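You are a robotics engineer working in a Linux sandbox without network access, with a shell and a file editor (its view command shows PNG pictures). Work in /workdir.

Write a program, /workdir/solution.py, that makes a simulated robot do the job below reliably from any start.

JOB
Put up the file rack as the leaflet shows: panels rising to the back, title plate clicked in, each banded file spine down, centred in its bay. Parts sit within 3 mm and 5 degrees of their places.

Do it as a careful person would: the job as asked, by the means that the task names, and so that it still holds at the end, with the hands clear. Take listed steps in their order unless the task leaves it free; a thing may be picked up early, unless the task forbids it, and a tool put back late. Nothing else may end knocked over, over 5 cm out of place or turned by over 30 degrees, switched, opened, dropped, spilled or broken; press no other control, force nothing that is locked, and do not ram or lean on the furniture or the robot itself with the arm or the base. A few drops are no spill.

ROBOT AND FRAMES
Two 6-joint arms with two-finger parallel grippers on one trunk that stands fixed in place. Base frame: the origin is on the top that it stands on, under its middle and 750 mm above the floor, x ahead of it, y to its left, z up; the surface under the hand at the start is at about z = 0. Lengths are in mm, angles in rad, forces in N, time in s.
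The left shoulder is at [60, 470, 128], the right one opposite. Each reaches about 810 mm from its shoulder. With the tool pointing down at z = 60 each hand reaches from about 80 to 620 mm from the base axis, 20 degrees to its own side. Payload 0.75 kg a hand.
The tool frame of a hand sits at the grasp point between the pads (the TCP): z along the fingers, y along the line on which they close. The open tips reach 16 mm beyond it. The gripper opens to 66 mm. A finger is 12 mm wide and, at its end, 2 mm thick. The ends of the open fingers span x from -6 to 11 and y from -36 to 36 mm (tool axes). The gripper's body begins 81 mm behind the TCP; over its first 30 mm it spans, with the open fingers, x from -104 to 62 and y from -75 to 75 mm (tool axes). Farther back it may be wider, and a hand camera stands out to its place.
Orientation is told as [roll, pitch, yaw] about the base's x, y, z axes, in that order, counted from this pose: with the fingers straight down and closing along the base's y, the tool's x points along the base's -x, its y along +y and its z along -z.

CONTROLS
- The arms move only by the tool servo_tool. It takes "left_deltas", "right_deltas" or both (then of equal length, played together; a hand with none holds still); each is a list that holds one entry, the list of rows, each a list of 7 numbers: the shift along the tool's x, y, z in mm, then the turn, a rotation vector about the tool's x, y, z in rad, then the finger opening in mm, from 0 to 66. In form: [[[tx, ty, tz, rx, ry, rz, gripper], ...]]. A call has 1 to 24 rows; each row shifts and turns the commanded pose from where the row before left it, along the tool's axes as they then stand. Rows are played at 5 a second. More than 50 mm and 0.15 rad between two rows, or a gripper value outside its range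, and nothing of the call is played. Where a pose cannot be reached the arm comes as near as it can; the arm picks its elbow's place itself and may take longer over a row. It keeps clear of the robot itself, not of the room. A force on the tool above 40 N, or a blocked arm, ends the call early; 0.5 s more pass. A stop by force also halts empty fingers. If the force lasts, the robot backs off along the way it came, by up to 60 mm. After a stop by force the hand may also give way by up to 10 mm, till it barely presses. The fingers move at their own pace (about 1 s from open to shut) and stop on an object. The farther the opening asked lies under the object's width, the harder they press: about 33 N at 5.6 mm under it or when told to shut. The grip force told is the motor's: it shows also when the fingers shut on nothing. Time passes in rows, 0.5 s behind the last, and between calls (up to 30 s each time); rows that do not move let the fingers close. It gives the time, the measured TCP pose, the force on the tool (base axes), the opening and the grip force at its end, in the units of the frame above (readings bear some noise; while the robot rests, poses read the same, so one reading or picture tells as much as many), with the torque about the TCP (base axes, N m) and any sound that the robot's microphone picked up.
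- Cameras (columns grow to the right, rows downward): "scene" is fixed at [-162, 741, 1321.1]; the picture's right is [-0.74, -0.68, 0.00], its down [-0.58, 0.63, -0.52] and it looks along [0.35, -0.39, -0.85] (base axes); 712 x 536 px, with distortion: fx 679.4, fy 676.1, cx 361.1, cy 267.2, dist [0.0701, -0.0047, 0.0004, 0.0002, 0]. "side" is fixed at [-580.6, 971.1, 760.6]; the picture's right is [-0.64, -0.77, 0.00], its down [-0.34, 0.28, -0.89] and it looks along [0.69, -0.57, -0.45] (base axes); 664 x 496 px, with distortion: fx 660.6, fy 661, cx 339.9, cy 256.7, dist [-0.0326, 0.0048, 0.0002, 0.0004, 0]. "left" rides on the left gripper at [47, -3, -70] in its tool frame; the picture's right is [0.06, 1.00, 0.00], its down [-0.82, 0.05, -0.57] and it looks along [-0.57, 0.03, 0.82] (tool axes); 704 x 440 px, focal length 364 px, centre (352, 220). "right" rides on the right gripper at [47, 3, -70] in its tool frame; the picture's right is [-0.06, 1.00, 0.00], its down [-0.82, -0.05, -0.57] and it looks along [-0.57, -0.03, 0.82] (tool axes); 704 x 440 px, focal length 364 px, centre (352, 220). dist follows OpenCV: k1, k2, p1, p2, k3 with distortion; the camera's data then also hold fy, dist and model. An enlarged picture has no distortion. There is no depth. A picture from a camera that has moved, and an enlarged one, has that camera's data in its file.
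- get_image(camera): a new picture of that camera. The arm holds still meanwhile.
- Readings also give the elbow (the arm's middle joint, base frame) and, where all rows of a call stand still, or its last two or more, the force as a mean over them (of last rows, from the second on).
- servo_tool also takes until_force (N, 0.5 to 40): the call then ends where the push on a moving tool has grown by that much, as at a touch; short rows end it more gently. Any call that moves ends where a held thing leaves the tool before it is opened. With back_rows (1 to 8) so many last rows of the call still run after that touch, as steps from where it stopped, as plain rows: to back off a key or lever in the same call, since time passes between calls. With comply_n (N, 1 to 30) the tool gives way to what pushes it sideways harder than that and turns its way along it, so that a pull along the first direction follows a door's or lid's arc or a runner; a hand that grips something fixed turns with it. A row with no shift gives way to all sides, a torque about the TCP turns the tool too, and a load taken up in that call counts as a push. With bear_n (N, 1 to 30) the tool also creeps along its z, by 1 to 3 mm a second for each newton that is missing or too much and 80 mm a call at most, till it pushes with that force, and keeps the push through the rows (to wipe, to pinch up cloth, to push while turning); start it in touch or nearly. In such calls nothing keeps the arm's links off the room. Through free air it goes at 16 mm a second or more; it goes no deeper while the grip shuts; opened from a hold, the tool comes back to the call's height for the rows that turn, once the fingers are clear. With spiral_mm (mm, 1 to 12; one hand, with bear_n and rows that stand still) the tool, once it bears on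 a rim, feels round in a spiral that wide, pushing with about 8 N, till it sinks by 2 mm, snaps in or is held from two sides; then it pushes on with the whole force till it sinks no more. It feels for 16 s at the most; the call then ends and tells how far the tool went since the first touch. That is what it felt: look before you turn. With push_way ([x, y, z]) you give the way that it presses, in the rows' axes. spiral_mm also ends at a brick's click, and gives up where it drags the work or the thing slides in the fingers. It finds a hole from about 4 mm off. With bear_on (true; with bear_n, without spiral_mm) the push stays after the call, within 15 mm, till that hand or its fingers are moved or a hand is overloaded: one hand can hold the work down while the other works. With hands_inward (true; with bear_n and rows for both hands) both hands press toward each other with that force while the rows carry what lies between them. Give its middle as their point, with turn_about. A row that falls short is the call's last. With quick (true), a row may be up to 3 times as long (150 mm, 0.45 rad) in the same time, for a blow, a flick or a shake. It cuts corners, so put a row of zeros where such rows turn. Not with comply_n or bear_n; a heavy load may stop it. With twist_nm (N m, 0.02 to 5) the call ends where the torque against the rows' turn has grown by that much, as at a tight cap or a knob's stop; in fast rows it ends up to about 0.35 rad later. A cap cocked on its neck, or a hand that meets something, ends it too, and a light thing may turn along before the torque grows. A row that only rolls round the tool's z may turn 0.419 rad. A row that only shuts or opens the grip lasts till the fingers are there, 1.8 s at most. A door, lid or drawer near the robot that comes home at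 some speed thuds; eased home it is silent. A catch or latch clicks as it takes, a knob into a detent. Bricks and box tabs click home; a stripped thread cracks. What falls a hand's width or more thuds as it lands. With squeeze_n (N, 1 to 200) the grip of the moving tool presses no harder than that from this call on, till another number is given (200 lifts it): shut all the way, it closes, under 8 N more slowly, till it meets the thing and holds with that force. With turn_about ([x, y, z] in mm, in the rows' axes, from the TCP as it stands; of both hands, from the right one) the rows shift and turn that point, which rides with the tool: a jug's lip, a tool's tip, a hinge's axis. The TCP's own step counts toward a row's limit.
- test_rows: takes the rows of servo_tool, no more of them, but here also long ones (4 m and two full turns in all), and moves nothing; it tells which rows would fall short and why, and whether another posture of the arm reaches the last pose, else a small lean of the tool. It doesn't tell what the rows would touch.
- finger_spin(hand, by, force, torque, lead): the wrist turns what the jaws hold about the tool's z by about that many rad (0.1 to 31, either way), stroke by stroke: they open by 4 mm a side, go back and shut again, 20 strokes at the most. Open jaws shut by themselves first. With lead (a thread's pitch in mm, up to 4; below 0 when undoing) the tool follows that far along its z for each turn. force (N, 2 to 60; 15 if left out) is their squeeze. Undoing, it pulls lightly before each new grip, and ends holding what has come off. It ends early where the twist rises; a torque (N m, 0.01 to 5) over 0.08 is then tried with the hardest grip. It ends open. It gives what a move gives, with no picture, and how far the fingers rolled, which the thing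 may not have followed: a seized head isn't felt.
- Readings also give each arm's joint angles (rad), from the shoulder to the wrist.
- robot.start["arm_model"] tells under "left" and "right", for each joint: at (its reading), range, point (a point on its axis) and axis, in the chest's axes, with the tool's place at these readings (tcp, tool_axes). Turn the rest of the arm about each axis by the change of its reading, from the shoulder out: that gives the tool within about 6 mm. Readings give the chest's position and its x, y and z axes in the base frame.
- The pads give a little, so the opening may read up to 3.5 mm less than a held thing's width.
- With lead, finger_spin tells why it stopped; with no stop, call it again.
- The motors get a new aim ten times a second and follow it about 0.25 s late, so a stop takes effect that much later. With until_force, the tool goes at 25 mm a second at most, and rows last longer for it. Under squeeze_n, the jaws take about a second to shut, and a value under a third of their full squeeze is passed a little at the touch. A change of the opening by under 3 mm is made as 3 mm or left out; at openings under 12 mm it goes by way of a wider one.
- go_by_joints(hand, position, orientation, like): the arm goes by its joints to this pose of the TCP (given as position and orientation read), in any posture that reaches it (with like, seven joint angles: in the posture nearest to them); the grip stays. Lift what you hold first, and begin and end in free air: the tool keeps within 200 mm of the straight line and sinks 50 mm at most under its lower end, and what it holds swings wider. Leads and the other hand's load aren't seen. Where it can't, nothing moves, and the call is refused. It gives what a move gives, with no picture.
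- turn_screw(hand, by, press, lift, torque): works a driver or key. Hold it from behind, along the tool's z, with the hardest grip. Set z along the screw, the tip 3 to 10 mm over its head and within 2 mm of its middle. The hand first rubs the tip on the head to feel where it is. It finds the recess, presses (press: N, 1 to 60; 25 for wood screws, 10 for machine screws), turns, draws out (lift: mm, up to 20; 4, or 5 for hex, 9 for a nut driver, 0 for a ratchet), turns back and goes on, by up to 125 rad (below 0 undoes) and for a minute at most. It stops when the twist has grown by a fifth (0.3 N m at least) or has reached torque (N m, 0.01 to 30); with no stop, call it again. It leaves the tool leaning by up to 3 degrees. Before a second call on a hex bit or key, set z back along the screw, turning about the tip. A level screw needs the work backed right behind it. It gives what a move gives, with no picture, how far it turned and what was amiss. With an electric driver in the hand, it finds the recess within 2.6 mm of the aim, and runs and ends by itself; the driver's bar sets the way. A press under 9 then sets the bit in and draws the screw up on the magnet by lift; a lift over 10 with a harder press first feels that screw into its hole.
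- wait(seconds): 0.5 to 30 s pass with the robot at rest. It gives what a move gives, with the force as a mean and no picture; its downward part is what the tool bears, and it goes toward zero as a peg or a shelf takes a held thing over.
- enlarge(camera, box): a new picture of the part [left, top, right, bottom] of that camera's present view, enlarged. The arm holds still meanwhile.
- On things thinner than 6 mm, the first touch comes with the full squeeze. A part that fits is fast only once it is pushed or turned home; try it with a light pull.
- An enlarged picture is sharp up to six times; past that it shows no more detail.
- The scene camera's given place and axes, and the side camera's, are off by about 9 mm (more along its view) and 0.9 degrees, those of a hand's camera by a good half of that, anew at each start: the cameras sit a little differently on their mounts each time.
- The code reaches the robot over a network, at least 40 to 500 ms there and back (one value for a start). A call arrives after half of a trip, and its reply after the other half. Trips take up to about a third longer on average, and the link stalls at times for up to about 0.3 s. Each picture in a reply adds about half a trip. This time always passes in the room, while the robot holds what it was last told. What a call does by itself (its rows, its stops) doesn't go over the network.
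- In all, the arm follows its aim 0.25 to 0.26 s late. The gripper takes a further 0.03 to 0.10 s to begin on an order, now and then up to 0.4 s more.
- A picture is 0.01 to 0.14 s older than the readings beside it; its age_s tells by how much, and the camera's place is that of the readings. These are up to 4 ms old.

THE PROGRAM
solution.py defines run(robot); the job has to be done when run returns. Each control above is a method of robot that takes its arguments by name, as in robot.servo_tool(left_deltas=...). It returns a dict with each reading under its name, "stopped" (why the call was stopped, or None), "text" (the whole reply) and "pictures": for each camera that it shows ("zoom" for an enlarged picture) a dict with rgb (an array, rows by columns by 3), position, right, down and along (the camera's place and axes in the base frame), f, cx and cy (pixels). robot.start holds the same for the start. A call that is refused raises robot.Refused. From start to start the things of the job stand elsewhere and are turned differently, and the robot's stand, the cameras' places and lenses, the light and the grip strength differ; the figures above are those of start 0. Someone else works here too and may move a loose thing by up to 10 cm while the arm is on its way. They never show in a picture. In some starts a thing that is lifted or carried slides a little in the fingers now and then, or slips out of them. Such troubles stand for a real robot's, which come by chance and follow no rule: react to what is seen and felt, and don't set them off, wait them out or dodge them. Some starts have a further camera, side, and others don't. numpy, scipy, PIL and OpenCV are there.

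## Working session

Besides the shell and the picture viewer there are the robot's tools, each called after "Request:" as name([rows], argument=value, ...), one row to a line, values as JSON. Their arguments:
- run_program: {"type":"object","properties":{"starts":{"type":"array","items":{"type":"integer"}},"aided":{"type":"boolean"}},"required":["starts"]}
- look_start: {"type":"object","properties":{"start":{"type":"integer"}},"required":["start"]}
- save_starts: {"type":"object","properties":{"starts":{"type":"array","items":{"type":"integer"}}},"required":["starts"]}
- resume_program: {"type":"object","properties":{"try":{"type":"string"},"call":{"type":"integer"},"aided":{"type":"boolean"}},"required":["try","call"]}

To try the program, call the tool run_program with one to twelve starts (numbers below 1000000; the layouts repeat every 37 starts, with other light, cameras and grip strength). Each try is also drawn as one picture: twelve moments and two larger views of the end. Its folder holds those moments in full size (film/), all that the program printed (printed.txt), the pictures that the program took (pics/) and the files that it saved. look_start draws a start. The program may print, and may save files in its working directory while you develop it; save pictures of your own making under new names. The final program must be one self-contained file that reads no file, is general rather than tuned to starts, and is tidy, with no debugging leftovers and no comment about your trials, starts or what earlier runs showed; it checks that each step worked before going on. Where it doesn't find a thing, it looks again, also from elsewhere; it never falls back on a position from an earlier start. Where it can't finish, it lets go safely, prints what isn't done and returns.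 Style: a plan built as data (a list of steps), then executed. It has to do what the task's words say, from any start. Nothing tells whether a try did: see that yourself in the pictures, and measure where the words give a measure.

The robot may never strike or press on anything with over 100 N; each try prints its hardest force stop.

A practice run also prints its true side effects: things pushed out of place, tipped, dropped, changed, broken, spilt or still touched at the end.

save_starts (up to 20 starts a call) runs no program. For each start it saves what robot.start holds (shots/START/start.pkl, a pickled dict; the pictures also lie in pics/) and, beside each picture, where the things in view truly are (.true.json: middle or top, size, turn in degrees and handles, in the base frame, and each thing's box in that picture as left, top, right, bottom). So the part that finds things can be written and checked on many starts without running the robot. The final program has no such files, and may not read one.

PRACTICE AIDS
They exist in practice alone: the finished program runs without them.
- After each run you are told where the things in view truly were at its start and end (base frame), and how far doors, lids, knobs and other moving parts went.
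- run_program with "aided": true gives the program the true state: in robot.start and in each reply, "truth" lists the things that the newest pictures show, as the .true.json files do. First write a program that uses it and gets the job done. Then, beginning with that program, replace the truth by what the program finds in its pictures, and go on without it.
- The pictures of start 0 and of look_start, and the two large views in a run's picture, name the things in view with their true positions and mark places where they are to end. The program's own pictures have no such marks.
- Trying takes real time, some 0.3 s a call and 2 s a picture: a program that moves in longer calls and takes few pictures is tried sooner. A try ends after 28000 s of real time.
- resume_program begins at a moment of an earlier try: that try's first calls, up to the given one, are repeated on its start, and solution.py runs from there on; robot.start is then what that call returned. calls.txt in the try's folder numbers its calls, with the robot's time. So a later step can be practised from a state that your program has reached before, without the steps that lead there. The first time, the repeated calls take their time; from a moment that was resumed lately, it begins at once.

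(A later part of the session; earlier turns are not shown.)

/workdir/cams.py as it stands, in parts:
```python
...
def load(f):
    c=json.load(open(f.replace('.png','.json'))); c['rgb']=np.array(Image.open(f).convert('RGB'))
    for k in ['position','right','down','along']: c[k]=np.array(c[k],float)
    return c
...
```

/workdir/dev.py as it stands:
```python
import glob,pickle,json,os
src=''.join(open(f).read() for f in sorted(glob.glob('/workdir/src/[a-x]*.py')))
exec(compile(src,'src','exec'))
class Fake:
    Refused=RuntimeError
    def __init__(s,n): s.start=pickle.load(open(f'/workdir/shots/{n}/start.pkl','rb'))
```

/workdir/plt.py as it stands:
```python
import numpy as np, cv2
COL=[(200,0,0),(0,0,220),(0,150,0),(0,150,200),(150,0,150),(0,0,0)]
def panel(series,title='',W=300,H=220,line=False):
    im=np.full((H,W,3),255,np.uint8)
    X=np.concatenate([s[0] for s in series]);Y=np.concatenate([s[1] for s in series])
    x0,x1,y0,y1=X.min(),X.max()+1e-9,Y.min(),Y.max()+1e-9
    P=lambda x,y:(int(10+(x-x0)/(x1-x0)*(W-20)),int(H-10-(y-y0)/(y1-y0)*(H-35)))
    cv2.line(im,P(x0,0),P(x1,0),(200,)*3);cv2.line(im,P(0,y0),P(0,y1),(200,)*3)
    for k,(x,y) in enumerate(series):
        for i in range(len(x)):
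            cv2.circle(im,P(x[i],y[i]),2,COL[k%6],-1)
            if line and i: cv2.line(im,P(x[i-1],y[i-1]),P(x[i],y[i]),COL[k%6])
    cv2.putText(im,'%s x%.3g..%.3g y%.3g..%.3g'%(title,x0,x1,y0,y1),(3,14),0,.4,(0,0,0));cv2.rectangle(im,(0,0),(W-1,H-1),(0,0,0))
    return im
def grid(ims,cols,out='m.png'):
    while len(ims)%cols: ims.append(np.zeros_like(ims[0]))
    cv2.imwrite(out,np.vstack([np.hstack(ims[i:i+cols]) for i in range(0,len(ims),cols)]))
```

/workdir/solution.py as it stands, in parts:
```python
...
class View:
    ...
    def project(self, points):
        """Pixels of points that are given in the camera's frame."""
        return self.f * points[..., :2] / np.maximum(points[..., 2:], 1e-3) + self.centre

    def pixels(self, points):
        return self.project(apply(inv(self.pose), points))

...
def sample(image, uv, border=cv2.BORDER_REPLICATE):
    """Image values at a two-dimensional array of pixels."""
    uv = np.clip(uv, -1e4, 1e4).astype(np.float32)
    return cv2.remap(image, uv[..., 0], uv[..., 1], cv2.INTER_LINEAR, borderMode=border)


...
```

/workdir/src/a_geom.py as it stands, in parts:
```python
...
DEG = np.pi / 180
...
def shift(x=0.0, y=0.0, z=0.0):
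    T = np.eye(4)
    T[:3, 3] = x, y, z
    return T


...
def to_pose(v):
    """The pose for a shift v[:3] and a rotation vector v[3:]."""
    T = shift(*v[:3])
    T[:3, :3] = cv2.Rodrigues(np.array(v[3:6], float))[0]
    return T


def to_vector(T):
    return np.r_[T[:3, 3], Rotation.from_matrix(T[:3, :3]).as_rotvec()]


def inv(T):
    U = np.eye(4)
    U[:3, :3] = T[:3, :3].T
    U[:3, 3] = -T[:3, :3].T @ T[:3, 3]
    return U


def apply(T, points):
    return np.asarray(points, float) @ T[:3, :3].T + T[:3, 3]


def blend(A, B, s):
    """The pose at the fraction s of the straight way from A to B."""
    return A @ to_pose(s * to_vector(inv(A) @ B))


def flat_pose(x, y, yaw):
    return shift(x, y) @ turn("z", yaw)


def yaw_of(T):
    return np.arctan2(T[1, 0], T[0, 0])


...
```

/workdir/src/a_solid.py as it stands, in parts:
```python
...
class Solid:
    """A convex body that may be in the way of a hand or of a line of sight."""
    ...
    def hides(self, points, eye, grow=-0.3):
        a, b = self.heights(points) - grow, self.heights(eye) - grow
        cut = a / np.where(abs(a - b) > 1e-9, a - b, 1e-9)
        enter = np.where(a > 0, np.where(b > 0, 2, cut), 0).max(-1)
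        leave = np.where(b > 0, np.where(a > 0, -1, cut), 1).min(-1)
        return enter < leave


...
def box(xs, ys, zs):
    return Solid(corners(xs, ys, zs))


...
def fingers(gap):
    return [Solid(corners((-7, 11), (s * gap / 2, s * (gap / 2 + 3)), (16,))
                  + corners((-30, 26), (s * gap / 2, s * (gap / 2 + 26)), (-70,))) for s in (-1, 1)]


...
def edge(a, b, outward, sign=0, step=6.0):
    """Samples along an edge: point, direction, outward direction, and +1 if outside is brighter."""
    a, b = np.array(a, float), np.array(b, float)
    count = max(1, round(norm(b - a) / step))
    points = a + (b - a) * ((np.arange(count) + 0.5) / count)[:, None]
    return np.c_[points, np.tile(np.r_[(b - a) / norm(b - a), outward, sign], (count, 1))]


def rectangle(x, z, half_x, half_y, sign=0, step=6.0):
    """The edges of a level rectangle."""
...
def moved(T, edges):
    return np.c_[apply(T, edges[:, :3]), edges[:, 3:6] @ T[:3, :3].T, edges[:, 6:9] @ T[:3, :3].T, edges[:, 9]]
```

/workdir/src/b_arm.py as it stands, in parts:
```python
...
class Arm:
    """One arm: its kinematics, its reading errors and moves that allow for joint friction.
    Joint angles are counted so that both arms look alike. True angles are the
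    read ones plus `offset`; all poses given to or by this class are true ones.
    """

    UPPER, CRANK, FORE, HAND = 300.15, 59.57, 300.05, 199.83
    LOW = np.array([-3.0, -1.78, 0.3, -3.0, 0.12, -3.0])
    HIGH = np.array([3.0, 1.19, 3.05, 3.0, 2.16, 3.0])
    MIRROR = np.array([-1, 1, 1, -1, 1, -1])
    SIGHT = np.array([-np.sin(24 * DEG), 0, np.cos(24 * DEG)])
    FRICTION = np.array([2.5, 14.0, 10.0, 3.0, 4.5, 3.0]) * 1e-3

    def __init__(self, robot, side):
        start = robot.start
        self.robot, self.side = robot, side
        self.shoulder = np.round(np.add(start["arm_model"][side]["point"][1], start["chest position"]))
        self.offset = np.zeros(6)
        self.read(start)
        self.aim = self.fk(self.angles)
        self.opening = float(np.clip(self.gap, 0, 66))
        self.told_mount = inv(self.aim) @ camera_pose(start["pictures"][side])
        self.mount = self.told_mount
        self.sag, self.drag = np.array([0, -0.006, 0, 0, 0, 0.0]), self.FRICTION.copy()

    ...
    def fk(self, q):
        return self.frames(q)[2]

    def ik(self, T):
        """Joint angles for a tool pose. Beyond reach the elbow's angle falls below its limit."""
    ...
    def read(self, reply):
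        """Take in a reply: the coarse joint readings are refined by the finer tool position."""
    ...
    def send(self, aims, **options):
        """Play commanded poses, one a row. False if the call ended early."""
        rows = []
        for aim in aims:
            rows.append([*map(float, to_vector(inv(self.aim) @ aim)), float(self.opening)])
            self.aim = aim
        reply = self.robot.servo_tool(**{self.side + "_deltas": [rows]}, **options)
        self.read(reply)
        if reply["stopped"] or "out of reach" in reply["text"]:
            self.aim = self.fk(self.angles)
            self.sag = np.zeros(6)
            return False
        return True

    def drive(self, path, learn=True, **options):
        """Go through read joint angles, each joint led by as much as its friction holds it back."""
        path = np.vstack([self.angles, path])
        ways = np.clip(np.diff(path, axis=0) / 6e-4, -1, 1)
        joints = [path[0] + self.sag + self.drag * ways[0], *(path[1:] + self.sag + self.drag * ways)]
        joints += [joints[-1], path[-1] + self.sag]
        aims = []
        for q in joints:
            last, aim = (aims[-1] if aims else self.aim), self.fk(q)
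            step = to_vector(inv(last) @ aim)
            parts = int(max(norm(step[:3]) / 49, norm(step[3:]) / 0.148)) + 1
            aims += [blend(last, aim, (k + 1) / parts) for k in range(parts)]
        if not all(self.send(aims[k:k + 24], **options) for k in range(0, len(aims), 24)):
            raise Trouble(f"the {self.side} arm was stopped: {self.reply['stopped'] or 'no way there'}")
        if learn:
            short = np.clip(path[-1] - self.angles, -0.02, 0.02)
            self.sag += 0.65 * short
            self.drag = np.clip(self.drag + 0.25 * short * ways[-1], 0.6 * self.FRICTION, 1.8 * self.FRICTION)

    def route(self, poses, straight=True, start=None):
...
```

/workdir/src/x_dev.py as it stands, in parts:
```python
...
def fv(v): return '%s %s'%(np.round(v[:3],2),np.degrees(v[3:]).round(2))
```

View /workdir/m.png

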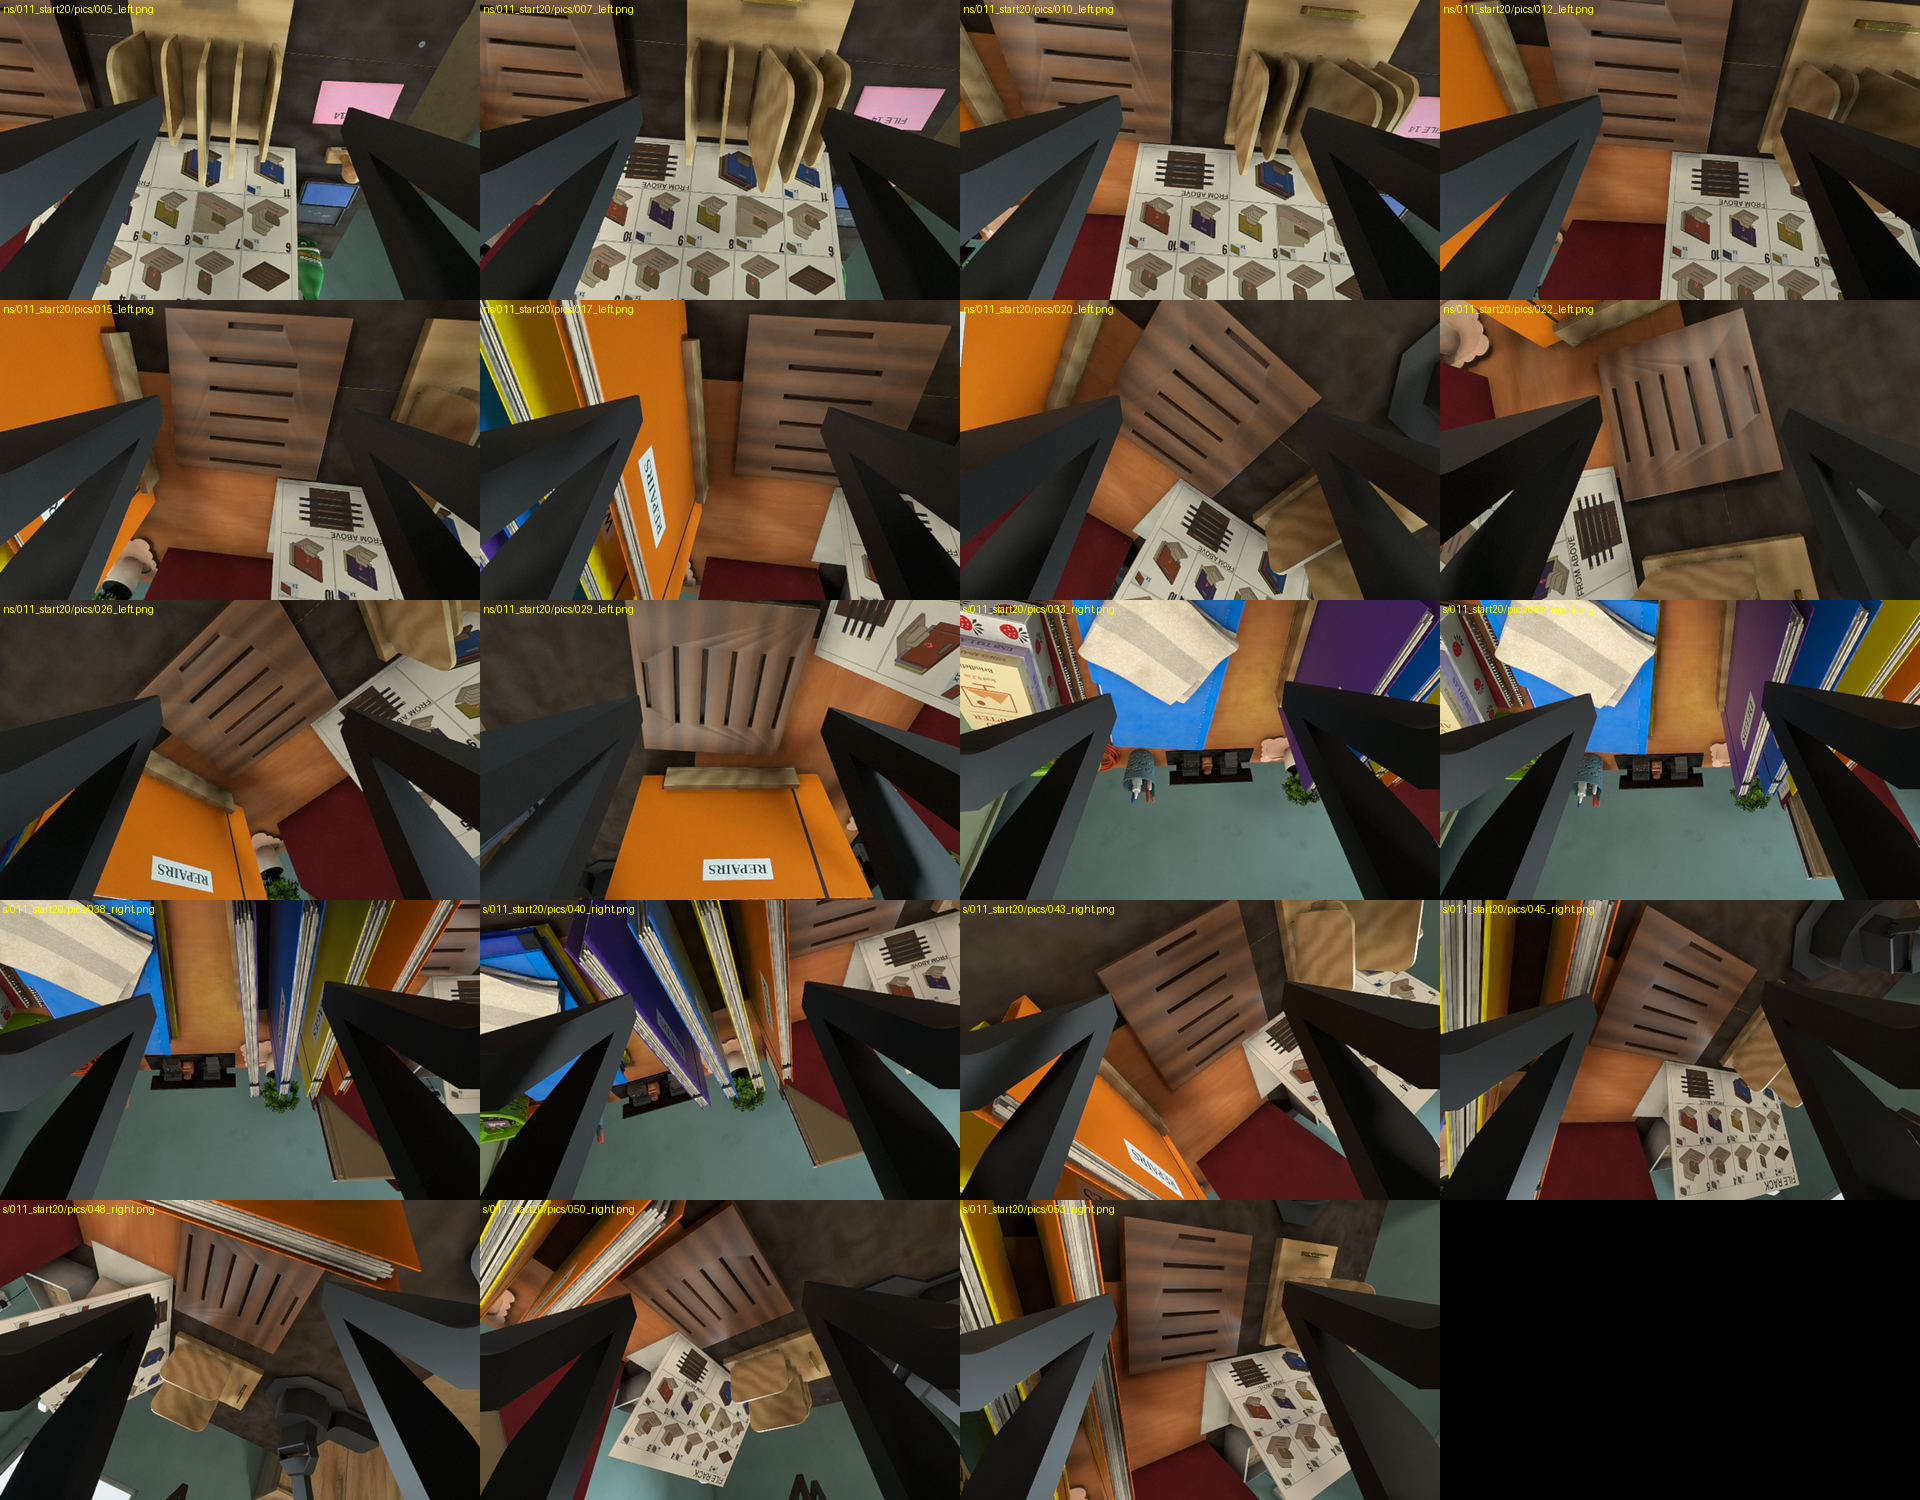

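```bash
cd /workdir; python3 - <<'E'
s=open('src/b_arm.py').read()
s=s.replace("np.array([2.5, 14.0, 10.0, 3.0, 4.5, 3.0]) * 1e-3","np.array([1.8, 12.5, 8.5, 2.7, 3.8, 3.3]) * 1e-3\n    SAG = np.array([0, -0.006, 0, 0, 0, 0])")
s=s.replace("self.sag, self.drag = np.array([0, -0.006, 0, 0, 0, 0.0]), self.FRICTION.copy()","self.drag = self.FRICTION.copy()")
s=s.replace("            self.sag = np.zeros(6)\n","").replace("self.sag + self.drag","self.SAG + self.drag").replace("path[-1] + self.sag]","path[-1] + self.SAG]")
s=s.replace('''            short = np.clip(path[-1] - self.angles, -0.02, 0.02)
            self.sag += 0.65 * short
            self.drag = np.clip(self.drag + 0.25 * short * ways[-1], 0.6 * self.FRICTION, 1.8 * self.FRICTION)
''','''            short = np.clip(path[-1] - self.angles, -0.004, 0.004)
            self.drag = np.clip(self.drag + 0.2 * short * ways[-1], 0.7 * self.FRICTION, 1.6 * self.FRICTION)
            self.aim = self.aim @ blend(np.eye(4), inv(self.fk(path[-1])) @ self.fk(self.angles), 0.7)
''').replace("24 * DEG","28 * DEG")
open('src/b_arm.py','w').write(s)
E
cat > src/c_view.py <<'E'


# ---------------------------------------------------------------- pictures

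def camera_pose(picture):
    U, _, V = np.linalg.svd(np.c_[picture["right"], picture["down"], picture["along"]])
    T = shift(*picture["position"])
    T[:3, :3] = U @ V
    return T


def sample(image, uv):
    """Image values at a two-dimensional array of pixels."""
    uv = np.clip(uv, -1e4, 1e4).astype(np.float32)
    return cv2.remap(image, uv[..., 0], uv[..., 1], cv2.INTER_LINEAR, borderMode=cv2.BORDER_REPLICATE)


def shades(rgb):
    """Colours on a scale that does not depend on the strength of the light."""
    return np.log(rgb + 18)


def tint(rgb):
    """High where the colour is strong, low on white and grey."""
    rgb = cv2.GaussianBlur(rgb, (0, 0), 0.7)
    return -np.log((rgb.min(2, keepdims=True) + 25) / (rgb.max(2, keepdims=True) + 35) ** 0.6)


class View:
    """A picture from a hand's camera, with the joint angles at which it was taken."""

    def __init__(self, picture, arm, others=()):
        self.rgb = np.asarray(picture["rgb"], np.float32)
        self.f, self.centre = picture["f"], np.array([picture["cx"], picture["cy"]]) - 0.5
        self.size = np.array(self.rgb.shape[1::-1])
        self.arm, self.gap, self.others = arm, round(arm.gap), list(others)
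        self.angles = arm.ik(camera_pose(picture) @ inv(arm.told_mount))
        self.images, self.maps = {}, {}

    @property
    def pose(self):
        return self.arm.fk(self.angles + self.arm.offset) @ self.arm.mount

    def project(self, points):
        """Pixels of points that are given in the camera's frame."""
        return self.f * points[..., :2] / np.maximum(points[..., 2:], 1.0) + self.centre

    def image(self, kind):
        if kind not in self.images:
            self.images[kind] = kind(self.rgb)
        return self.images[kind]

    def free(self):
        """The pixels that the hand's own fingers leave free."""
        if "free" not in self.images:
            mask = np.zeros(self.size[::-1], np.uint8)
            mask[3:-3, 3:-3] = 1
            for finger in fingers(self.gap):
                points = apply(inv(self.arm.mount), finger.points)
                hull = cv2.convexHull(self.project(points[points[:, 2] > 15]).astype(np.int32))
                cv2.fillConvexPoly(mask, hull, 0)
                cv2.polylines(mask, [hull], True, 0, int(0.09 * self.f))
            self.images["free"] = mask
        return self.images["free"]

    def index(self, uv):
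        u, v = (np.clip(uv[..., k] + 0.5, 0, self.size[k] - 1).astype(np.int32) for k in (0, 1))
        return v, u

    def sees(self, points, solids):
        """Which points of the room are in the picture and not behind one of the (pose, solid) pairs."""
        camera = self.pose
        seen = self.free()[self.index(self.project(apply(inv(camera), points)))] > 0
        for pose, solid in [*solids, *self.others]:
            seen &= ~solid.hides(apply(inv(pose), points), apply(inv(pose), camera[:3, 3]))
        return seen

    def edge_maps(self, kind, spread):
        """How clearly an edge lies within `spread` pixels: 16 ways of growing brighter, then 8 of any change."""
        if (kind, 0) not in self.maps:
            image = cv2.GaussianBlur(self.image(kind), (0, 0), 1.1).reshape(*self.rgb.shape[:2], -1)
            gy, gx = np.gradient(image, axis=(0, 1))
            mx, my, xx, xy, yy = (g.mean(2) for g in (gx, gy, gx * gx, gx * gy, gy * gy))
            maps = []
            for k in range(24):
                c, s = np.float32([np.cos(k * np.pi / 8), np.sin(k * np.pi / 8)])
                across = np.sqrt(abs(c * c * xx + 2 * c * s * xy + s * s * yy)) if k > 15 else c * mx + s * my
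                r = np.maximum(across - 2 * np.sqrt(abs(s * s * xx - 2 * c * s * xy + c * c * yy)) - 0.003, 0)
                step = round(1.3 * float(s)), round(1.3 * float(c))
                crest = (across >= np.roll(across, step, (0, 1))) & (across >= np.roll(across, np.negative(step), (0, 1)))
                maps.append((255 * crest * r / (r + 0.008)).astype(np.uint8))
            self.maps[kind, 0] = maps
        if (kind, spread) not in self.maps:
            disc = cv2.getStructuringElement(cv2.MORPH_ELLIPSE, (2 * spread + 1,) * 2)
            maps = np.array([cv2.GaussianBlur(cv2.dilate(m, disc), (0, 0), 0.3 + 0.4 * spread)
                             for m in self.maps[kind, 0]])
            maps[:, self.free() == 0] = 40 + 12 * min(spread, 5)
            self.maps[kind, spread] = maps
        return self.maps[kind, spread]

    def scores(self, edges, kind, poses, tolerance):
        """How well the edge samples match the picture at each of many poses, from 0 to 1."""
        poses = (inv(self.pose) @ poses).astype(np.float32)
        points, along, outward = (np.einsum("nij,mj->nmi", poses[:, :3, :3], edges[:, k:k + 3].astype(np.float32),
                                            optimize=True) for k in (0, 3, 6))
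        points += poses[:, None, :3, 3]
        normal = np.cross(points, along)
        normal *= np.sign((normal * outward).sum(-1, keepdims=True))
        way = np.round(np.arctan2(normal[..., 1], normal[..., 0]) * 8 / np.pi).astype(int)
        way = np.where(edges[:, 9] != 0, (way + 8 * (edges[:, 9] < 0)) % 16, 16 + way % 8)
        spread = int(np.clip(round(tolerance * self.f / max(np.median(points[..., 2]), 150)), 1, 14))
        return self.edge_maps(kind, spread)[(way, *self.index(self.project(points)))].mean(1) / 255

    def find_edges(self, edges, kind, reach):
        """Search across each edge sample (camera frame): the pixels found, the normals, which count."""
        uv = self.project(edges[:, :3])
        normal = np.cross(edges[:, :3], edges[:, 3:6])
        normal = normal[:, :2] * np.sign((normal * edges[:, 6:9]).sum(1, keepdims=True) + 1e-9)
        normal /= norm(normal, axis=1, keepdims=True) + 1e-9
        s = np.arange(-np.ceil(reach) - 3, np.ceil(reach) + 3.01, 0.5)
        line, along = uv[:, None] + normal[:, None] * s[:, None], normal[:, None, ::-1] * [-1, 1]
        profile = np.mean([sample(self.image(kind), line + k * along) for k in (-2, -1, 0, 1, 2)], axis=0)
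        slope = 2 * gaussian_filter1d(profile.reshape(len(uv), len(s), -1), 1.6, axis=1, order=1)
        strength = np.where(edges[:, 9:] != 0, edges[:, 9:] * slope.mean(2), np.sqrt((slope ** 2).mean(2)))
        crest = (strength >= np.roll(strength, 1, 1)) & (strength >= np.roll(strength, -1, 1)) & (strength > 0.008)
        worth = (crest * np.sqrt(abs(strength)) * np.exp(-(s / reach) ** 2))[:, 6:-6]
        i, best = np.arange(len(uv)), 6 + worth.argmax(1)
        before, peak, after = strength[i, best - 1], strength[i, best], strength[i, best + 1]
        found = s[best] + 0.25 * np.clip((before - after) / np.minimum(before - 2 * peak + after, -1e-9), -1, 1)
        return uv + normal * found[:, None], normal, worth.max(1) > 0


def search(sights, kind, place, spans, steps, keep=60):
    """Scan a grid of parameters, narrowing in on those whose pose `place(x)` matches best.

    A sight is a view with the edge samples to look for. Gives parameters and scores, best first.
    """
    steps = np.array(steps, float)
    found = np.array(list(product(*(np.arange(-round(span / step), round(span / step) + 1) * step
                                    for span, step in zip(spans, steps)))))
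    around = np.array(list(product((-1, 0, 1), repeat=len(steps))))
    while True:
        thin = max(1, int(max(len(edges) for _, edges in sights) * len(found) / 2e6))
        score = np.concatenate([np.mean([view.scores(edges[::thin], kind, place(part), 0.6 * steps[0])
                                         for view, edges in sights], axis=0)
                                for part in np.array_split(found, len(found) // 8000 + 1)])
        order = np.argsort(-score)
        if steps[0] <= 1:
            return found[order], score[order]
        steps /= 2
        best = found[order[:keep * (4 if steps[0] > 2 else 1)]]
        found = np.unique((best[:, None] + around * steps).reshape(-1, len(steps)).round(6), axis=0)


def fit(sights, kind, poses, spreads, reaches=(4, 3, 2, 1.5)):
    """Adjust parameters until the edge samples lie on the pictures' edges.

    `poses(x)` gives, for each sight, the samples' frame as seen from the camera; `spreads` tells
    how far each parameter may be from zero. Gives them, and for each sight the share that fits.
    """
    x, spreads = np.zeros(len(spreads)), np.array(spreads, float)
    for reach in reaches:
        now, nudged = poses(x), [poses(x + d) for d in np.diag(1e-4 * spreads)]
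        rows, shares = [], []
        for k, (view, edges) in enumerate(sights):
            here = moved(now[k], edges)
            scale = max(1.0, 0.6 * view.f / np.median(here[:, 2]))
            found, normal, good = view.find_edges(here, kind, reach * scale)
            errors = np.array([((view.project(apply(P[k], edges[:, :3])) - found) * normal).sum(1) / scale
                               for P in [now, *nudged]])
            rows.append(np.c_[errors[0], 1e4 * (errors[1:] - errors[0]).T,
                              np.full(len(edges), min(1.0, 60 / len(edges)))][good])
            shares.append(np.mean(good & (abs(errors[0]) < 1.0)))
        rows = np.vstack(rows)
        error, J, step = rows[:, 0], rows[:, 1:-1], np.zeros(len(x))
        for _ in range(5):
            weight = rows[:, -1] / (1 + ((error + J @ step) / (0.3 * reach)) ** 2) ** 2 / 0.6 ** 2
            step = -np.linalg.solve((J.T * weight) @ J + np.eye(len(x)), (J.T * weight) @ error + x / spreads)
        x += step * spreads
    return x, np.array(shares)
E
cat > src/d_things.py <<'E'


# ---------------------------------------------------------------- the things of the job

BASE_TOP, TENON = 28.0, 20.0
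SLOTS = (100.0, 60.0, 20.0, -20.0, -60.0)
TITLE_SLOT = -104.5


class Thing:
    """A rigid thing. Upright parts have x along their length and the origin under their middle."""

    def __init__(self, name, solids, edges, kind=shades, length=0.0, height=0.0, thickness=0.0):
        self.name, self.solids, self.edges, self.kind = name, solids, edges, kind
        self.length, self.height, self.thickness = length, height, thickness
        self.pose = None


def make_base():
    edges = [rectangle(x, BASE_TOP, 3.8, 60.8, 1) for x in SLOTS]
    edges += [rectangle(TITLE_SLOT, BASE_TOP, 3.9, 35.9, 1), rectangle(0, BASE_TOP, 120, 120, 0, 8)]
    return Thing("base", [box((-120, 120), (-120, 120), (0, BASE_TOP))], np.vstack(edges))


def plate_edges(outline, thickness, step):
    """The edges of both faces of a plate whose outline (x, z) runs anticlockwise."""
    edges = []
    for (x0, z0), (x1, z1) in zip(outline, outline[1:] + outline[:1]):
        for y in (-thickness / 2, thickness / 2):
            edges.append(edge((x0, y, z0), (x1, y, z1), (z1 - z0, np.sign(y), x0 - x1), 0, step))
    return np.vstack(edges)


def make_panel(height, radius=25.0):
    arc = [(75 - radius + radius * np.cos(a), height - radius + radius * np.sin(a))
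           for a in np.linspace(0, np.pi / 2, 7)]
    half = [(60, 0), (60, TENON), (75, TENON), *arc]
    outline = half + [(-x, z) for x, z in half[::-1]]
    solids = [Solid([(x, y, z) for x, z in outline[2:-2] for y in (-3, 3)]), box((-60, 60), (-3, 3), (0, TENON + 1))]
    return Thing(f"panel {height} mm high", solids, plate_edges(outline, 6, 6), shades, 150, height, 6)


def make_title():
    outline = [(35, 0), (35, 34), (-35, 34), (-35, 0)]
    ends = [edge((x, -3, 34), (x, 3, 34), (x, 0, 0), 0, 2) for x in (-35, 35)]
    return Thing("title plate", [box((-35, 35), (-3, 3), (0, 34))], np.vstack([plate_edges(outline, 6, 4), *ends]),
                 shades, 70, 34, 6)


def make_file(colour):
    outline = [(180, 0), (180, 235), (-180, 235), (-180, 0)]
    return Thing(f"{colour} file", [box((-180, 180), (-9, 9), (0, 235))], plate_edges(outline, 18, 9),
                 shades, 360, 235, 18)


def on_desk(centre):
    """Poses for rows of (dx, dy, yaw): `centre` shifted, and turned about its own upright."""
    def place(rows):
        poses = np.tile(np.eye(4), (len(rows), 1, 1))
        poses[:, :3, :3] = Rotation.from_rotvec(rows[:, 2:3] * [0, 0, 1]).as_matrix() @ centre[:3, :3]
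        poses[:, :3, 3] = centre[:3, 3] + rows[:, :3] * [1, 1, 0]
        return poses
    return place
E
cat >> dev.py <<'E'
import time
def dataset(d):
    st,V,tr=pickle.load(open(f'/workdir/runs/{d}/views.pkl','rb'))
    rb=Fake(0); rb.start=st; A={s:Arm(rb,s) for s in ('left','right')}; out=[]
    for tag,side,gap,p in V:
        A[side].gap=gap; v=View(p,A[side]); v.tag=tag; out.append(v)
    return A,out,tr
def draw(v,items,scale=1,mask=False):
    im=np.ascontiguousarray(v.rgb.astype(np.uint8)[...,::-1])
    if mask: im[v.free()==0]//=2
    im=cv2.resize(im,None,fx=scale,fy=scale,interpolation=cv2.INTER_CUBIC)
    for k,P in enumerate(items):
        for u in (v.project(apply(inv(v.pose),P))+.5)*scale-.5:
            if abs(u).max()<5000: cv2.circle(im,(int(u[0]*16),int(u[1]*16)),12,[(0,255,0),(255,0,255),(255,255,0),(0,0,255),(0,255,255)][k%5],-1,cv2.LINE_AA,4)
    return im
from plt import grid
E
cat > t.py <<'E'
from dev import *
base=make_base(); ims=[]
for d in ('011_start20','011_start26','011_start32','011_start1','011_start23'):
    A,V,tr=dataset(d); print(d,tr['slotted rack base']['centre'],tr['slotted rack base']['yaw'])
    for v in V:
        if v.tag not in('base','find'): continue
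        t=time.time()
        if v.tag=='find': C=flat_pose(320,100,0); X,S=search([(v,base.edges)],shades,on_desk(C),(120,220,.28),(8,8,.07))
        else: C=flat_pose(*tr['slotted rack base']['centre'][:2],0); X,S=search([(v,base.edges)],shades,on_desk(C),(48,48,.14),(8,8,.07))
        P=on_desk(C)(X[:1])[0]; t1=time.time()-t
        e=base.edges[v.sees(apply(P,base.edges[:,:3]),[])]; top=P@shift(z=28)
        f=lambda x:[inv(v.pose)@top@to_pose(x)@shift(z=-28)]
        x,sh=fit([(v,e)],shades,f,[10,10,15,.06,.06,.06],(8,6,4,3,2,2,1.5))
        print('  ',v.arm.side,v.tag,P[:2,3].round(0),round(yaw_of(P)/DEG,1),S[0].round(2),len(e),sh.round(2),fv(x),round(t1,1))
        if d=='011_start20' and len(ims)<9: ims.append(draw(v,[apply(v.pose@f(x)[0],e[:,:3])],mask=True))
        v.maps={}
grid(ims[::2][:4],2)
E
python3 t.py
```

```text
011_start20 [320.0, 210.0, 14.0] -90.0
   left find [324. 225.] -1.5 0.64 361 [0.94] [-0.83 -0.06  2.12] [ 2.06 -0.84  0.09] 0.6
   left find [329. 224.] -1.5 0.4 218 [0.96] [-1.1  -0.59  8.41] [ 1.24 -0.64  0.3 ] 0.5
   left base [324. 222.] -2.0 0.53 339 [0.92] [-1.87 -0.31  3.44] [ 1.71 -1.11  0.67] 0.3
   left base [314. 222.] -2.0 0.67 350 [0.95] [-0.02 -1.31 -2.29] [ 1.39 -0.15  0.4 ] 0.3
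   left base [334. 222.] -1.0 0.43 346 [1.] [-3.91  0.88  6.72] [ 1.26 -1.2   0.04] 0.3
   left base [326. 224.] -1.5 0.68 344 [0.94] [ 0.07 -0.1  -0.19] [ 1.55 -0.21  0.28] 0.4
   right base [326. 195.] -1.0 0.61 366 [0.97] [ 4.02  6.76 -7.14] [-1.31 -1.17 -1.08] 0.3
   right base [328. 178.] -1.5 0.46 359 [0.81] [  4.91   8.96 -10.46] [ 0.67 -0.51 -0.07] 0.3
   right base [341. 187.] -1.5 0.54 369 [0.85] [ 2.47  7.01 -7.17] [ 0.13 -0.46 -0.55] 0.3
   right base [339. 192.] -2.5 0.75 377 [0.99] [ 2.35  2.45 -4.61] [-0.52 -1.36 -0.07] 0.3
   right base [283. 178.] -0.5 0.34 324 [0.58] [  2.52   6.49 -13.17] [2.07 1.06 0.02] 0.3
011_start26 [320.0, 10.0, 14.0] -90.0
   left find [315.  17.] -2.5 0.38 176 [0.52] [0.62 1.02 1.83] [-0.24 -0.91  0.12] 0.6
   left find [322.   7.] -2.0 0.65 346 [0.82] [-0.27 -0.02 -3.09] [-0.16 -1.95  0.07] 0.5
   left base [336.   2.] -2.0 0.46 327 [0.83] [-1.12 -0.66  3.19] [ 2.43 -2.41  0.14] 0.3
   left base [336.   9.] -2.0 0.57 319 [0.84] [-0.73 -0.11 -2.57] [ 0.33 -2.73  0.01] 0.3
   left base [321.   7.] -2.0 0.69 352 [0.76] [-0.56 -0.34  2.67] [ 1.16 -0.51  0.25] 0.3
   left base [319.  32.] -2.5 0.52 330 [0.9] [ 0.75 -7.91 -7.29] [ 1.47 -0.78  0.48] 0.3
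   right base [325.  21.] -1.0 0.7 380 [0.99] [-2.18  0.26  5.02] [1.39 0.36 0.51] 0.4
   right base [322.  27.] -1.0 0.65 350 [0.97] [-1.07 -1.32  4.64] [ 1.31 -0.05  0.55] 0.3
   right base [316.  27.] 0.0 0.69 361 [0.99] [ 0.03 -1.25  3.75] [ 1.29 -0.19 -0.29] 0.3
   right base [319.  26.] -0.5 0.76 355 [1.] [-0.1  -0.25  0.95] [1.3  0.38 0.42] 0.3
   right base [325.  26.] -1.0 0.65 351 [1.] [-0.44 -1.95  3.62] [ 1.19 -0.14  0.37] 0.3
011_start32 [319.0, 223.0, 14.0] -89.0
   left find [296. 206.] 1.5 0.55 309 [1.] [0.63 0.31 0.48] [-3.37  3.03 -0.18] 0.5
   left find [295. 213.] 1.0 0.41 208 [1.] [ 0.75  0.76 -5.95] [-2.29  3.5   0.01] 0.5
   left base [296. 209.] 1.5 0.46 327 [0.96] [ 0.48  0.43 -4.34] [-2.77  3.12  0.08] 0.3
   left base [361. 201.] 2.5 0.39 313 [0.6] [-1.99 -0.44  4.2 ] [ 0.7  -4.39  0.93] 0.3
   left base [281. 224.] 3.5 0.27 338 [0.99] [  7.99  -5.13 -12.83] [-1.09  3.8  -1.88] 0.3
   left base [304. 203.] 2.0 0.52 330 [0.92] [0.4  0.82 8.58] [-3.8   2.02 -0.5 ] 0.3
   right base [283. 198.] 2.5 0.34 347 [0.67] [-0.15 -0.51  3.03] [-0.12  4.49 -0.68] 0.3
   right base [282. 188.] 1.5 0.34 346 [0.66] [ 3.12  3.29 -6.03] [1.05 2.98 1.39] 0.3
   right base [279. 194.] 0.5 0.38 324 [0.69] [ 1.68  3.68 -5.87] [0.23 2.77 0.35] 0.3
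   right base [284. 190.] 2.0 0.39 354 [0.73] [ 3.41  3.55 -4.65] [-0.66  2.89 -0.92] 0.3
   right base [281. 188.] 1.0 0.36 318 [0.69] [  2.63   4.95 -10.33] [2.33 2.29 1.73] 0.3
011_start1 [320.0, 110.0, 14.0] -90.0
   left find [336. 112.] 0.5 0.57 293 [0.91] [-0.12 -0.91 -0.61] [ 0.12 -2.6   0.23] 0.5
   left find [334. 109.] 1.0 0.6 358 [0.95] [-0.33 -0.87  1.67] [ 0.69 -1.88 -0.11] 0.6
   left base [334. 111.] 1.0 0.49 333 [0.89] [-0.46 -0.1   2.4 ] [ 0.45 -2.58 -0.26] 0.3
   left base [329. 119.] 0.5 0.61 341 [0.97] [ 0.51  0.21 -4.63] [ 0.78 -1.35  0.22] 0.3
   left base [337. 101.] 0.5 0.38 349 [1.] [-3.72  0.05  6.65] [-0.59 -2.26  0.  ] 0.3
   left base [329. 107.] 0.5 0.73 365 [0.93] [ 0.02 -0.7  -0.57] [ 0.15 -1.38  0.18] 0.3
   right base [293. 107.] -1.5 0.27 348 [0.97] [  3.49  -0.01 -12.45] [ 1.11  4.45 -0.6 ] 0.3
   right base [300. 107.] -2.0 0.41 346 [0.88] [ 0.76  0.35 -4.13] [1.54 3.83 0.84] 0.3
   right base [300. 112.] -2.0 0.46 350 [0.84] [ 1.14  2.25 -5.92] [2.23 4.33 0.24] 0.3
   right base [294. 104.] -1.0 0.28 354 [0.99] [  4.81   2.87 -15.43] [ 0.96  3.74 -0.55] 0.3
   right base [298. 113.] -1.5 0.62 349 [0.97] [0.04 0.36 0.76] [ 1.76  3.62 -0.02] 0.3
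011_start23 [318.0, 160.0, 14.0] -90.0
   left find [322. 183.] 0.5 0.69 360 [0.64] [-0.36 -1.    2.  ] [2.36 0.32 0.54] 0.5
   left find [322. 182.] 1.0 0.51 267 [0.69] [-0.56  0.22  7.05] [0.04 1.26 0.08] 0.5
   left base [316. 180.] 1.0 0.63 339 [0.7] [-0.57 -1.76  2.38] [3.52 0.94 0.21] 0.3
   left base [305. 175.] 0.5 0.53 347 [0.71] [ 0.31 -1.88 -5.03] [-0.4   1.62 -0.29] 0.3
   left base [338. 177.] 1.5 0.43 344 [0.67] [-6.38  0.75 10.71] [ 2.41 -0.51  0.28] 0.3
   left base [333. 169.] 1.0 0.68 355 [0.77] [-0.8  -0.04  0.53] [ 0.79 -0.19  0.27] 0.3
   right base [293. 142.] -3.5 0.32 350 [0.99] [-1.04  0.43 -3.32] [-0.15  6.21 -0.29] 0.3
   right base [296. 140.] -3.5 0.51 348 [0.97] [-0.11 -0.56  2.04] [-0.66  5.15  0.  ] 0.3
   right base [306. 146.] -5.0 0.57 350 [0.97] [ 0.33 -2.24  5.14] [0.59 4.36 0.71] 0.4
   right base [298. 135.] -5.0 0.38 353 [0.98] [ 1.16  0.97 -5.43] [-0.33  4.4   1.08] 0.3
   right base [298. 147.] -3.5 0.53 354 [0.97] [-0.98 -3.   11.58] [-0.62  5.67  0.46] 0.4
```

View /workdir/m.png

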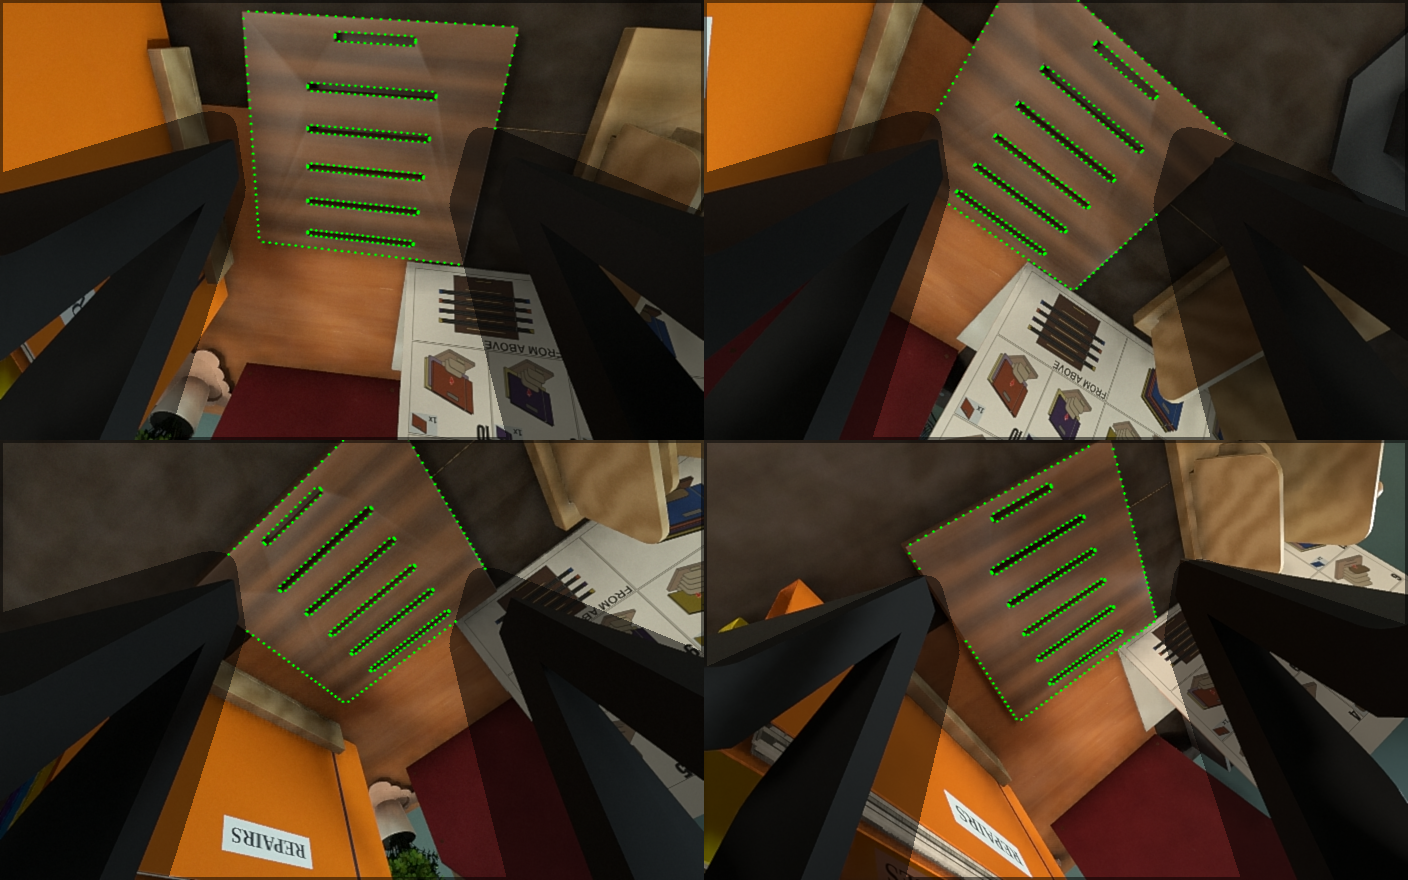

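```bash
cd /workdir; cat > t.py <<'E'
from dev import *
base=make_base(); out={}; ims=[]
for d in ('011_start20','011_start26','011_start32','011_start1','011_start23'):
    A,V,tr=dataset(d); Z=[]
    for i,v in enumerate(V):
        if v.tag not in('base','find'): continue
        C=flat_pose(*tr['slotted rack base']['centre'][:2],0); X,S=search([(v,base.edges)],shades,on_desk(C),(48,48,.14),(8,8,.07))
        best=None
        for dx in (0,-40,40):
            P=on_desk(C)(X[:1])[0]@shift(dx)
            e=base.edges[v.sees(apply(P,base.edges[:,:3]),[])]; top=P@shift(z=28)
            f=lambda x:[inv(v.pose)@top@to_pose(x)@shift(z=-28)]
            x,sh=fit([(v,e)],shades,f,[10,10,15,.06,.06,.06],(8,6,4,3,2,2,1.5))
            if best is None or sh[0]>best[0]: best=(sh[0],f(x)[0],e)
        v.maps={}
        if best[0]>.6: Z.append((i,*best))
        if d in('011_start23','011_start26') and i in(6,7):
            ims.append(draw(v,[apply(v.pose@best[1],best[2][::3,:3])],2)[:560,350:1150])
    out[d]=Z; print(d,[round(z[1],2) for z in Z])
pickle.dump(out,open('pnp.pkl','wb')); grid(ims,2)
E
python3 t.py; cat > t2.py <<'E'
from dev import *
out=pickle.load(open('pnp.pkl','rb'))
for d,Z in out.items():
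    A,V,tr=dataset(d); c=tr['slotted rack base']['centre']
    sp=np.r_[np.tile(np.r_[np.array([1.5,1.5,1.5,1.5,1.5,3])*DEG,5,5,5,[.6*DEG]*3],2),100,100,1]
    def setx(x):
        for k,a in enumerate(A.values()): a.offset=x[12*k:12*k+6]; a.mount=a.told_mount@to_pose(x[12*k+6:12*k+12])
        return flat_pose(c[0]+x[24],c[1]+x[25],x[26])
    def res(x):
        B=setx(x*sp); o=[x]
        for i,sh,P,e in Z:
            p=e[::max(1,len(e)//20),:3]; o.append((V[i].project(apply(inv(V[i].pose)@B,p))-V[i].project(apply(P,p))).ravel()/.6)
        return np.concatenate(o)
    r=least_squares(res,np.zeros(27)); x=r.x*sp; B=setx(x); sd=np.sqrt(np.diag(np.linalg.inv(r.jac.T@r.jac)))*sp
    print(d,'base err',x[24:26],round(x[26]/DEG-tr['slotted rack base']['yaw']-90,2),'rms px',(r.fun[27:].std()*.6).round(2))
    for k,a in enumerate(A.values()): print('   ',a.offset/DEG,fv(x[12*k+6:12*k+12]),'sd',(sd[12*k:12*k+6]/DEG).round(1),sd[12*k+6:12*k+9].round(1))
    E=np.array([to_vector(inv(B@shift(z=28))@V[i].pose@P@shift(z=28)) for i,sh,P,e in Z]); print('    res',E[:,:3].std(0),E[:,3:].std(0)/DEG)
E
python3 t2.py
```

```text
011_start20 [np.float64(0.94), np.float64(0.96), np.float64(0.92), np.float64(0.95), np.float64(1.0), np.float64(0.94), np.float64(0.97), np.float64(0.81), np.float64(0.85), np.float64(0.99), np.float64(0.69)]
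011_start26 [np.float64(0.63), np.float64(0.82), np.float64(0.83), np.float64(0.84), np.float64(0.76), np.float64(0.9), np.float64(0.99), np.float64(0.97), np.float64(0.99), np.float64(1.0), np.float64(1.0)]
011_start32 [np.float64(1.0), np.float64(1.0), np.float64(0.96), np.float64(0.95), np.float64(0.99), np.float64(0.92), np.float64(0.88), np.float64(0.83), np.float64(0.8), np.float64(0.82), np.float64(0.84)]
011_start1 [np.float64(0.91), np.float64(0.95), np.float64(0.89), np.float64(0.97), np.float64(1.0), np.float64(0.93), np.float64(0.97), np.float64(0.88), np.float64(0.84), np.float64(0.99), np.float64(0.97)]
011_start23 [np.float64(0.64), np.float64(0.69), np.float64(0.7), np.float64(0.71), np.float64(0.67), np.float64(0.77), np.float64(0.99), np.float64(0.97), np.float64(0.97), np.float64(0.98), np.float64(0.97)]
011_start20 base err [7.04 1.74] 0.83 rms px 0.89
    [ 1.01  0.13 -0.46 -1.32 -0.51 -1.34] [-4.34  0.1   6.4 ] [ 0.09 -0.37 -0.26] sd [0.2 0.2 0.2 0.  0.1 0.6] [0.8 0.7 0.8]
    [-2.14 -2.1   2.17  4.23 -1.69 -3.37] [10.96  6.34 12.91] [ 0.57 -1.49 -1.37] sd [0.1 0.1 0.3 0.1 0.2 0.6] [1. 1. 1.]
    res [1.12 1.91 2.19] [1.58 0.56 0.19]
011_start26 base err [ -5.84 -13.74] 11.76 rms px 2.05
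    [ -0.02  -2.42   2.45  -2.92  -2.53 -14.66] [-22.82  -5.22   2.41] [-0.59  0.65  0.07] sd [0.1 0.1 0.2 0.1 0.1 0.6] [0.8 0.9 0.6]
    [ -0.24   0.21  -0.08  -0.84   2.32 -12.44] [-28.    -6.48  -8.02] [-0.2   0.08 -0.15] sd [0.1 0.1 0.1 0.  0.2 0.6] [1.1 1.1 1. ]
    res [2.42 1.43 1.43] [1.35 2.77 0.49]
011_start32 base err [13.77 18.16] 3.14 rms px 0.75
    [ 1.9   0.04 -0.03  4.19 -0.18  0.35] [1.09 1.39 1.45] [-0.02  0.22  0.16] sd [0.2 0.2 0.2 0.  0.1 0.6] [0.8 0.8 0.8]
    [ 0.47 -0.26 -0.75  0.14 -3.35 -2.22] [ 5.    5.14 19.52] [ 1.83 -1.06 -0.93] sd [0.1 0.1 0.3 0.1 0.2 0.6] [0.9 1.  1.1]
    res [0.89 1.08 1.77] [1.45 0.56 0.36]
011_start1 base err [-0.57 -1.98] 0.25 rms px 0.31
    [ 0.53  0.02 -0.28 -1.54  0.78  0.48] [ 1.11 -1.92 -0.37] [0.57 0.01 0.01] sd [0.2 0.1 0.2 0.  0.1 0.6] [0.9 0.8 0.6]
    [ 1.28 -0.06 -0.03 -4.03 -0.69 -2.38] [ 4.02  3.26 -1.5 ] [ 0.3  -0.64 -0.62] sd [0.1 0.1 0.1 0.1 0.1 0.6] [0.9 1.  1.3]
    res [0.11 0.5  0.89] [0.42 0.27 0.1 ]
011_start23 base err [ 6.24 -1.76] 0.4 rms px 0.4
    [ 0.3  -0.61  0.04 -0.78 -0.94  0.91] [-6.96 -4.12  7.88] [-0.01 -0.64 -0.3 ] sd [0.2 0.2 0.2 0.  0.1 0.6] [0.9 0.8 0.7]
    [ 1.09  0.44 -0.48 -3.32 -1.64 -4.9 ] [-2.98 -1.26 12.58] [-0.38 -0.11 -0.27] sd [0.1 0.1 0.2 0.1 0.1 0.6] [0.9 0.8 1.1]
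    res [0.3  0.38 1.12] [1.02 0.4  0.09]
```

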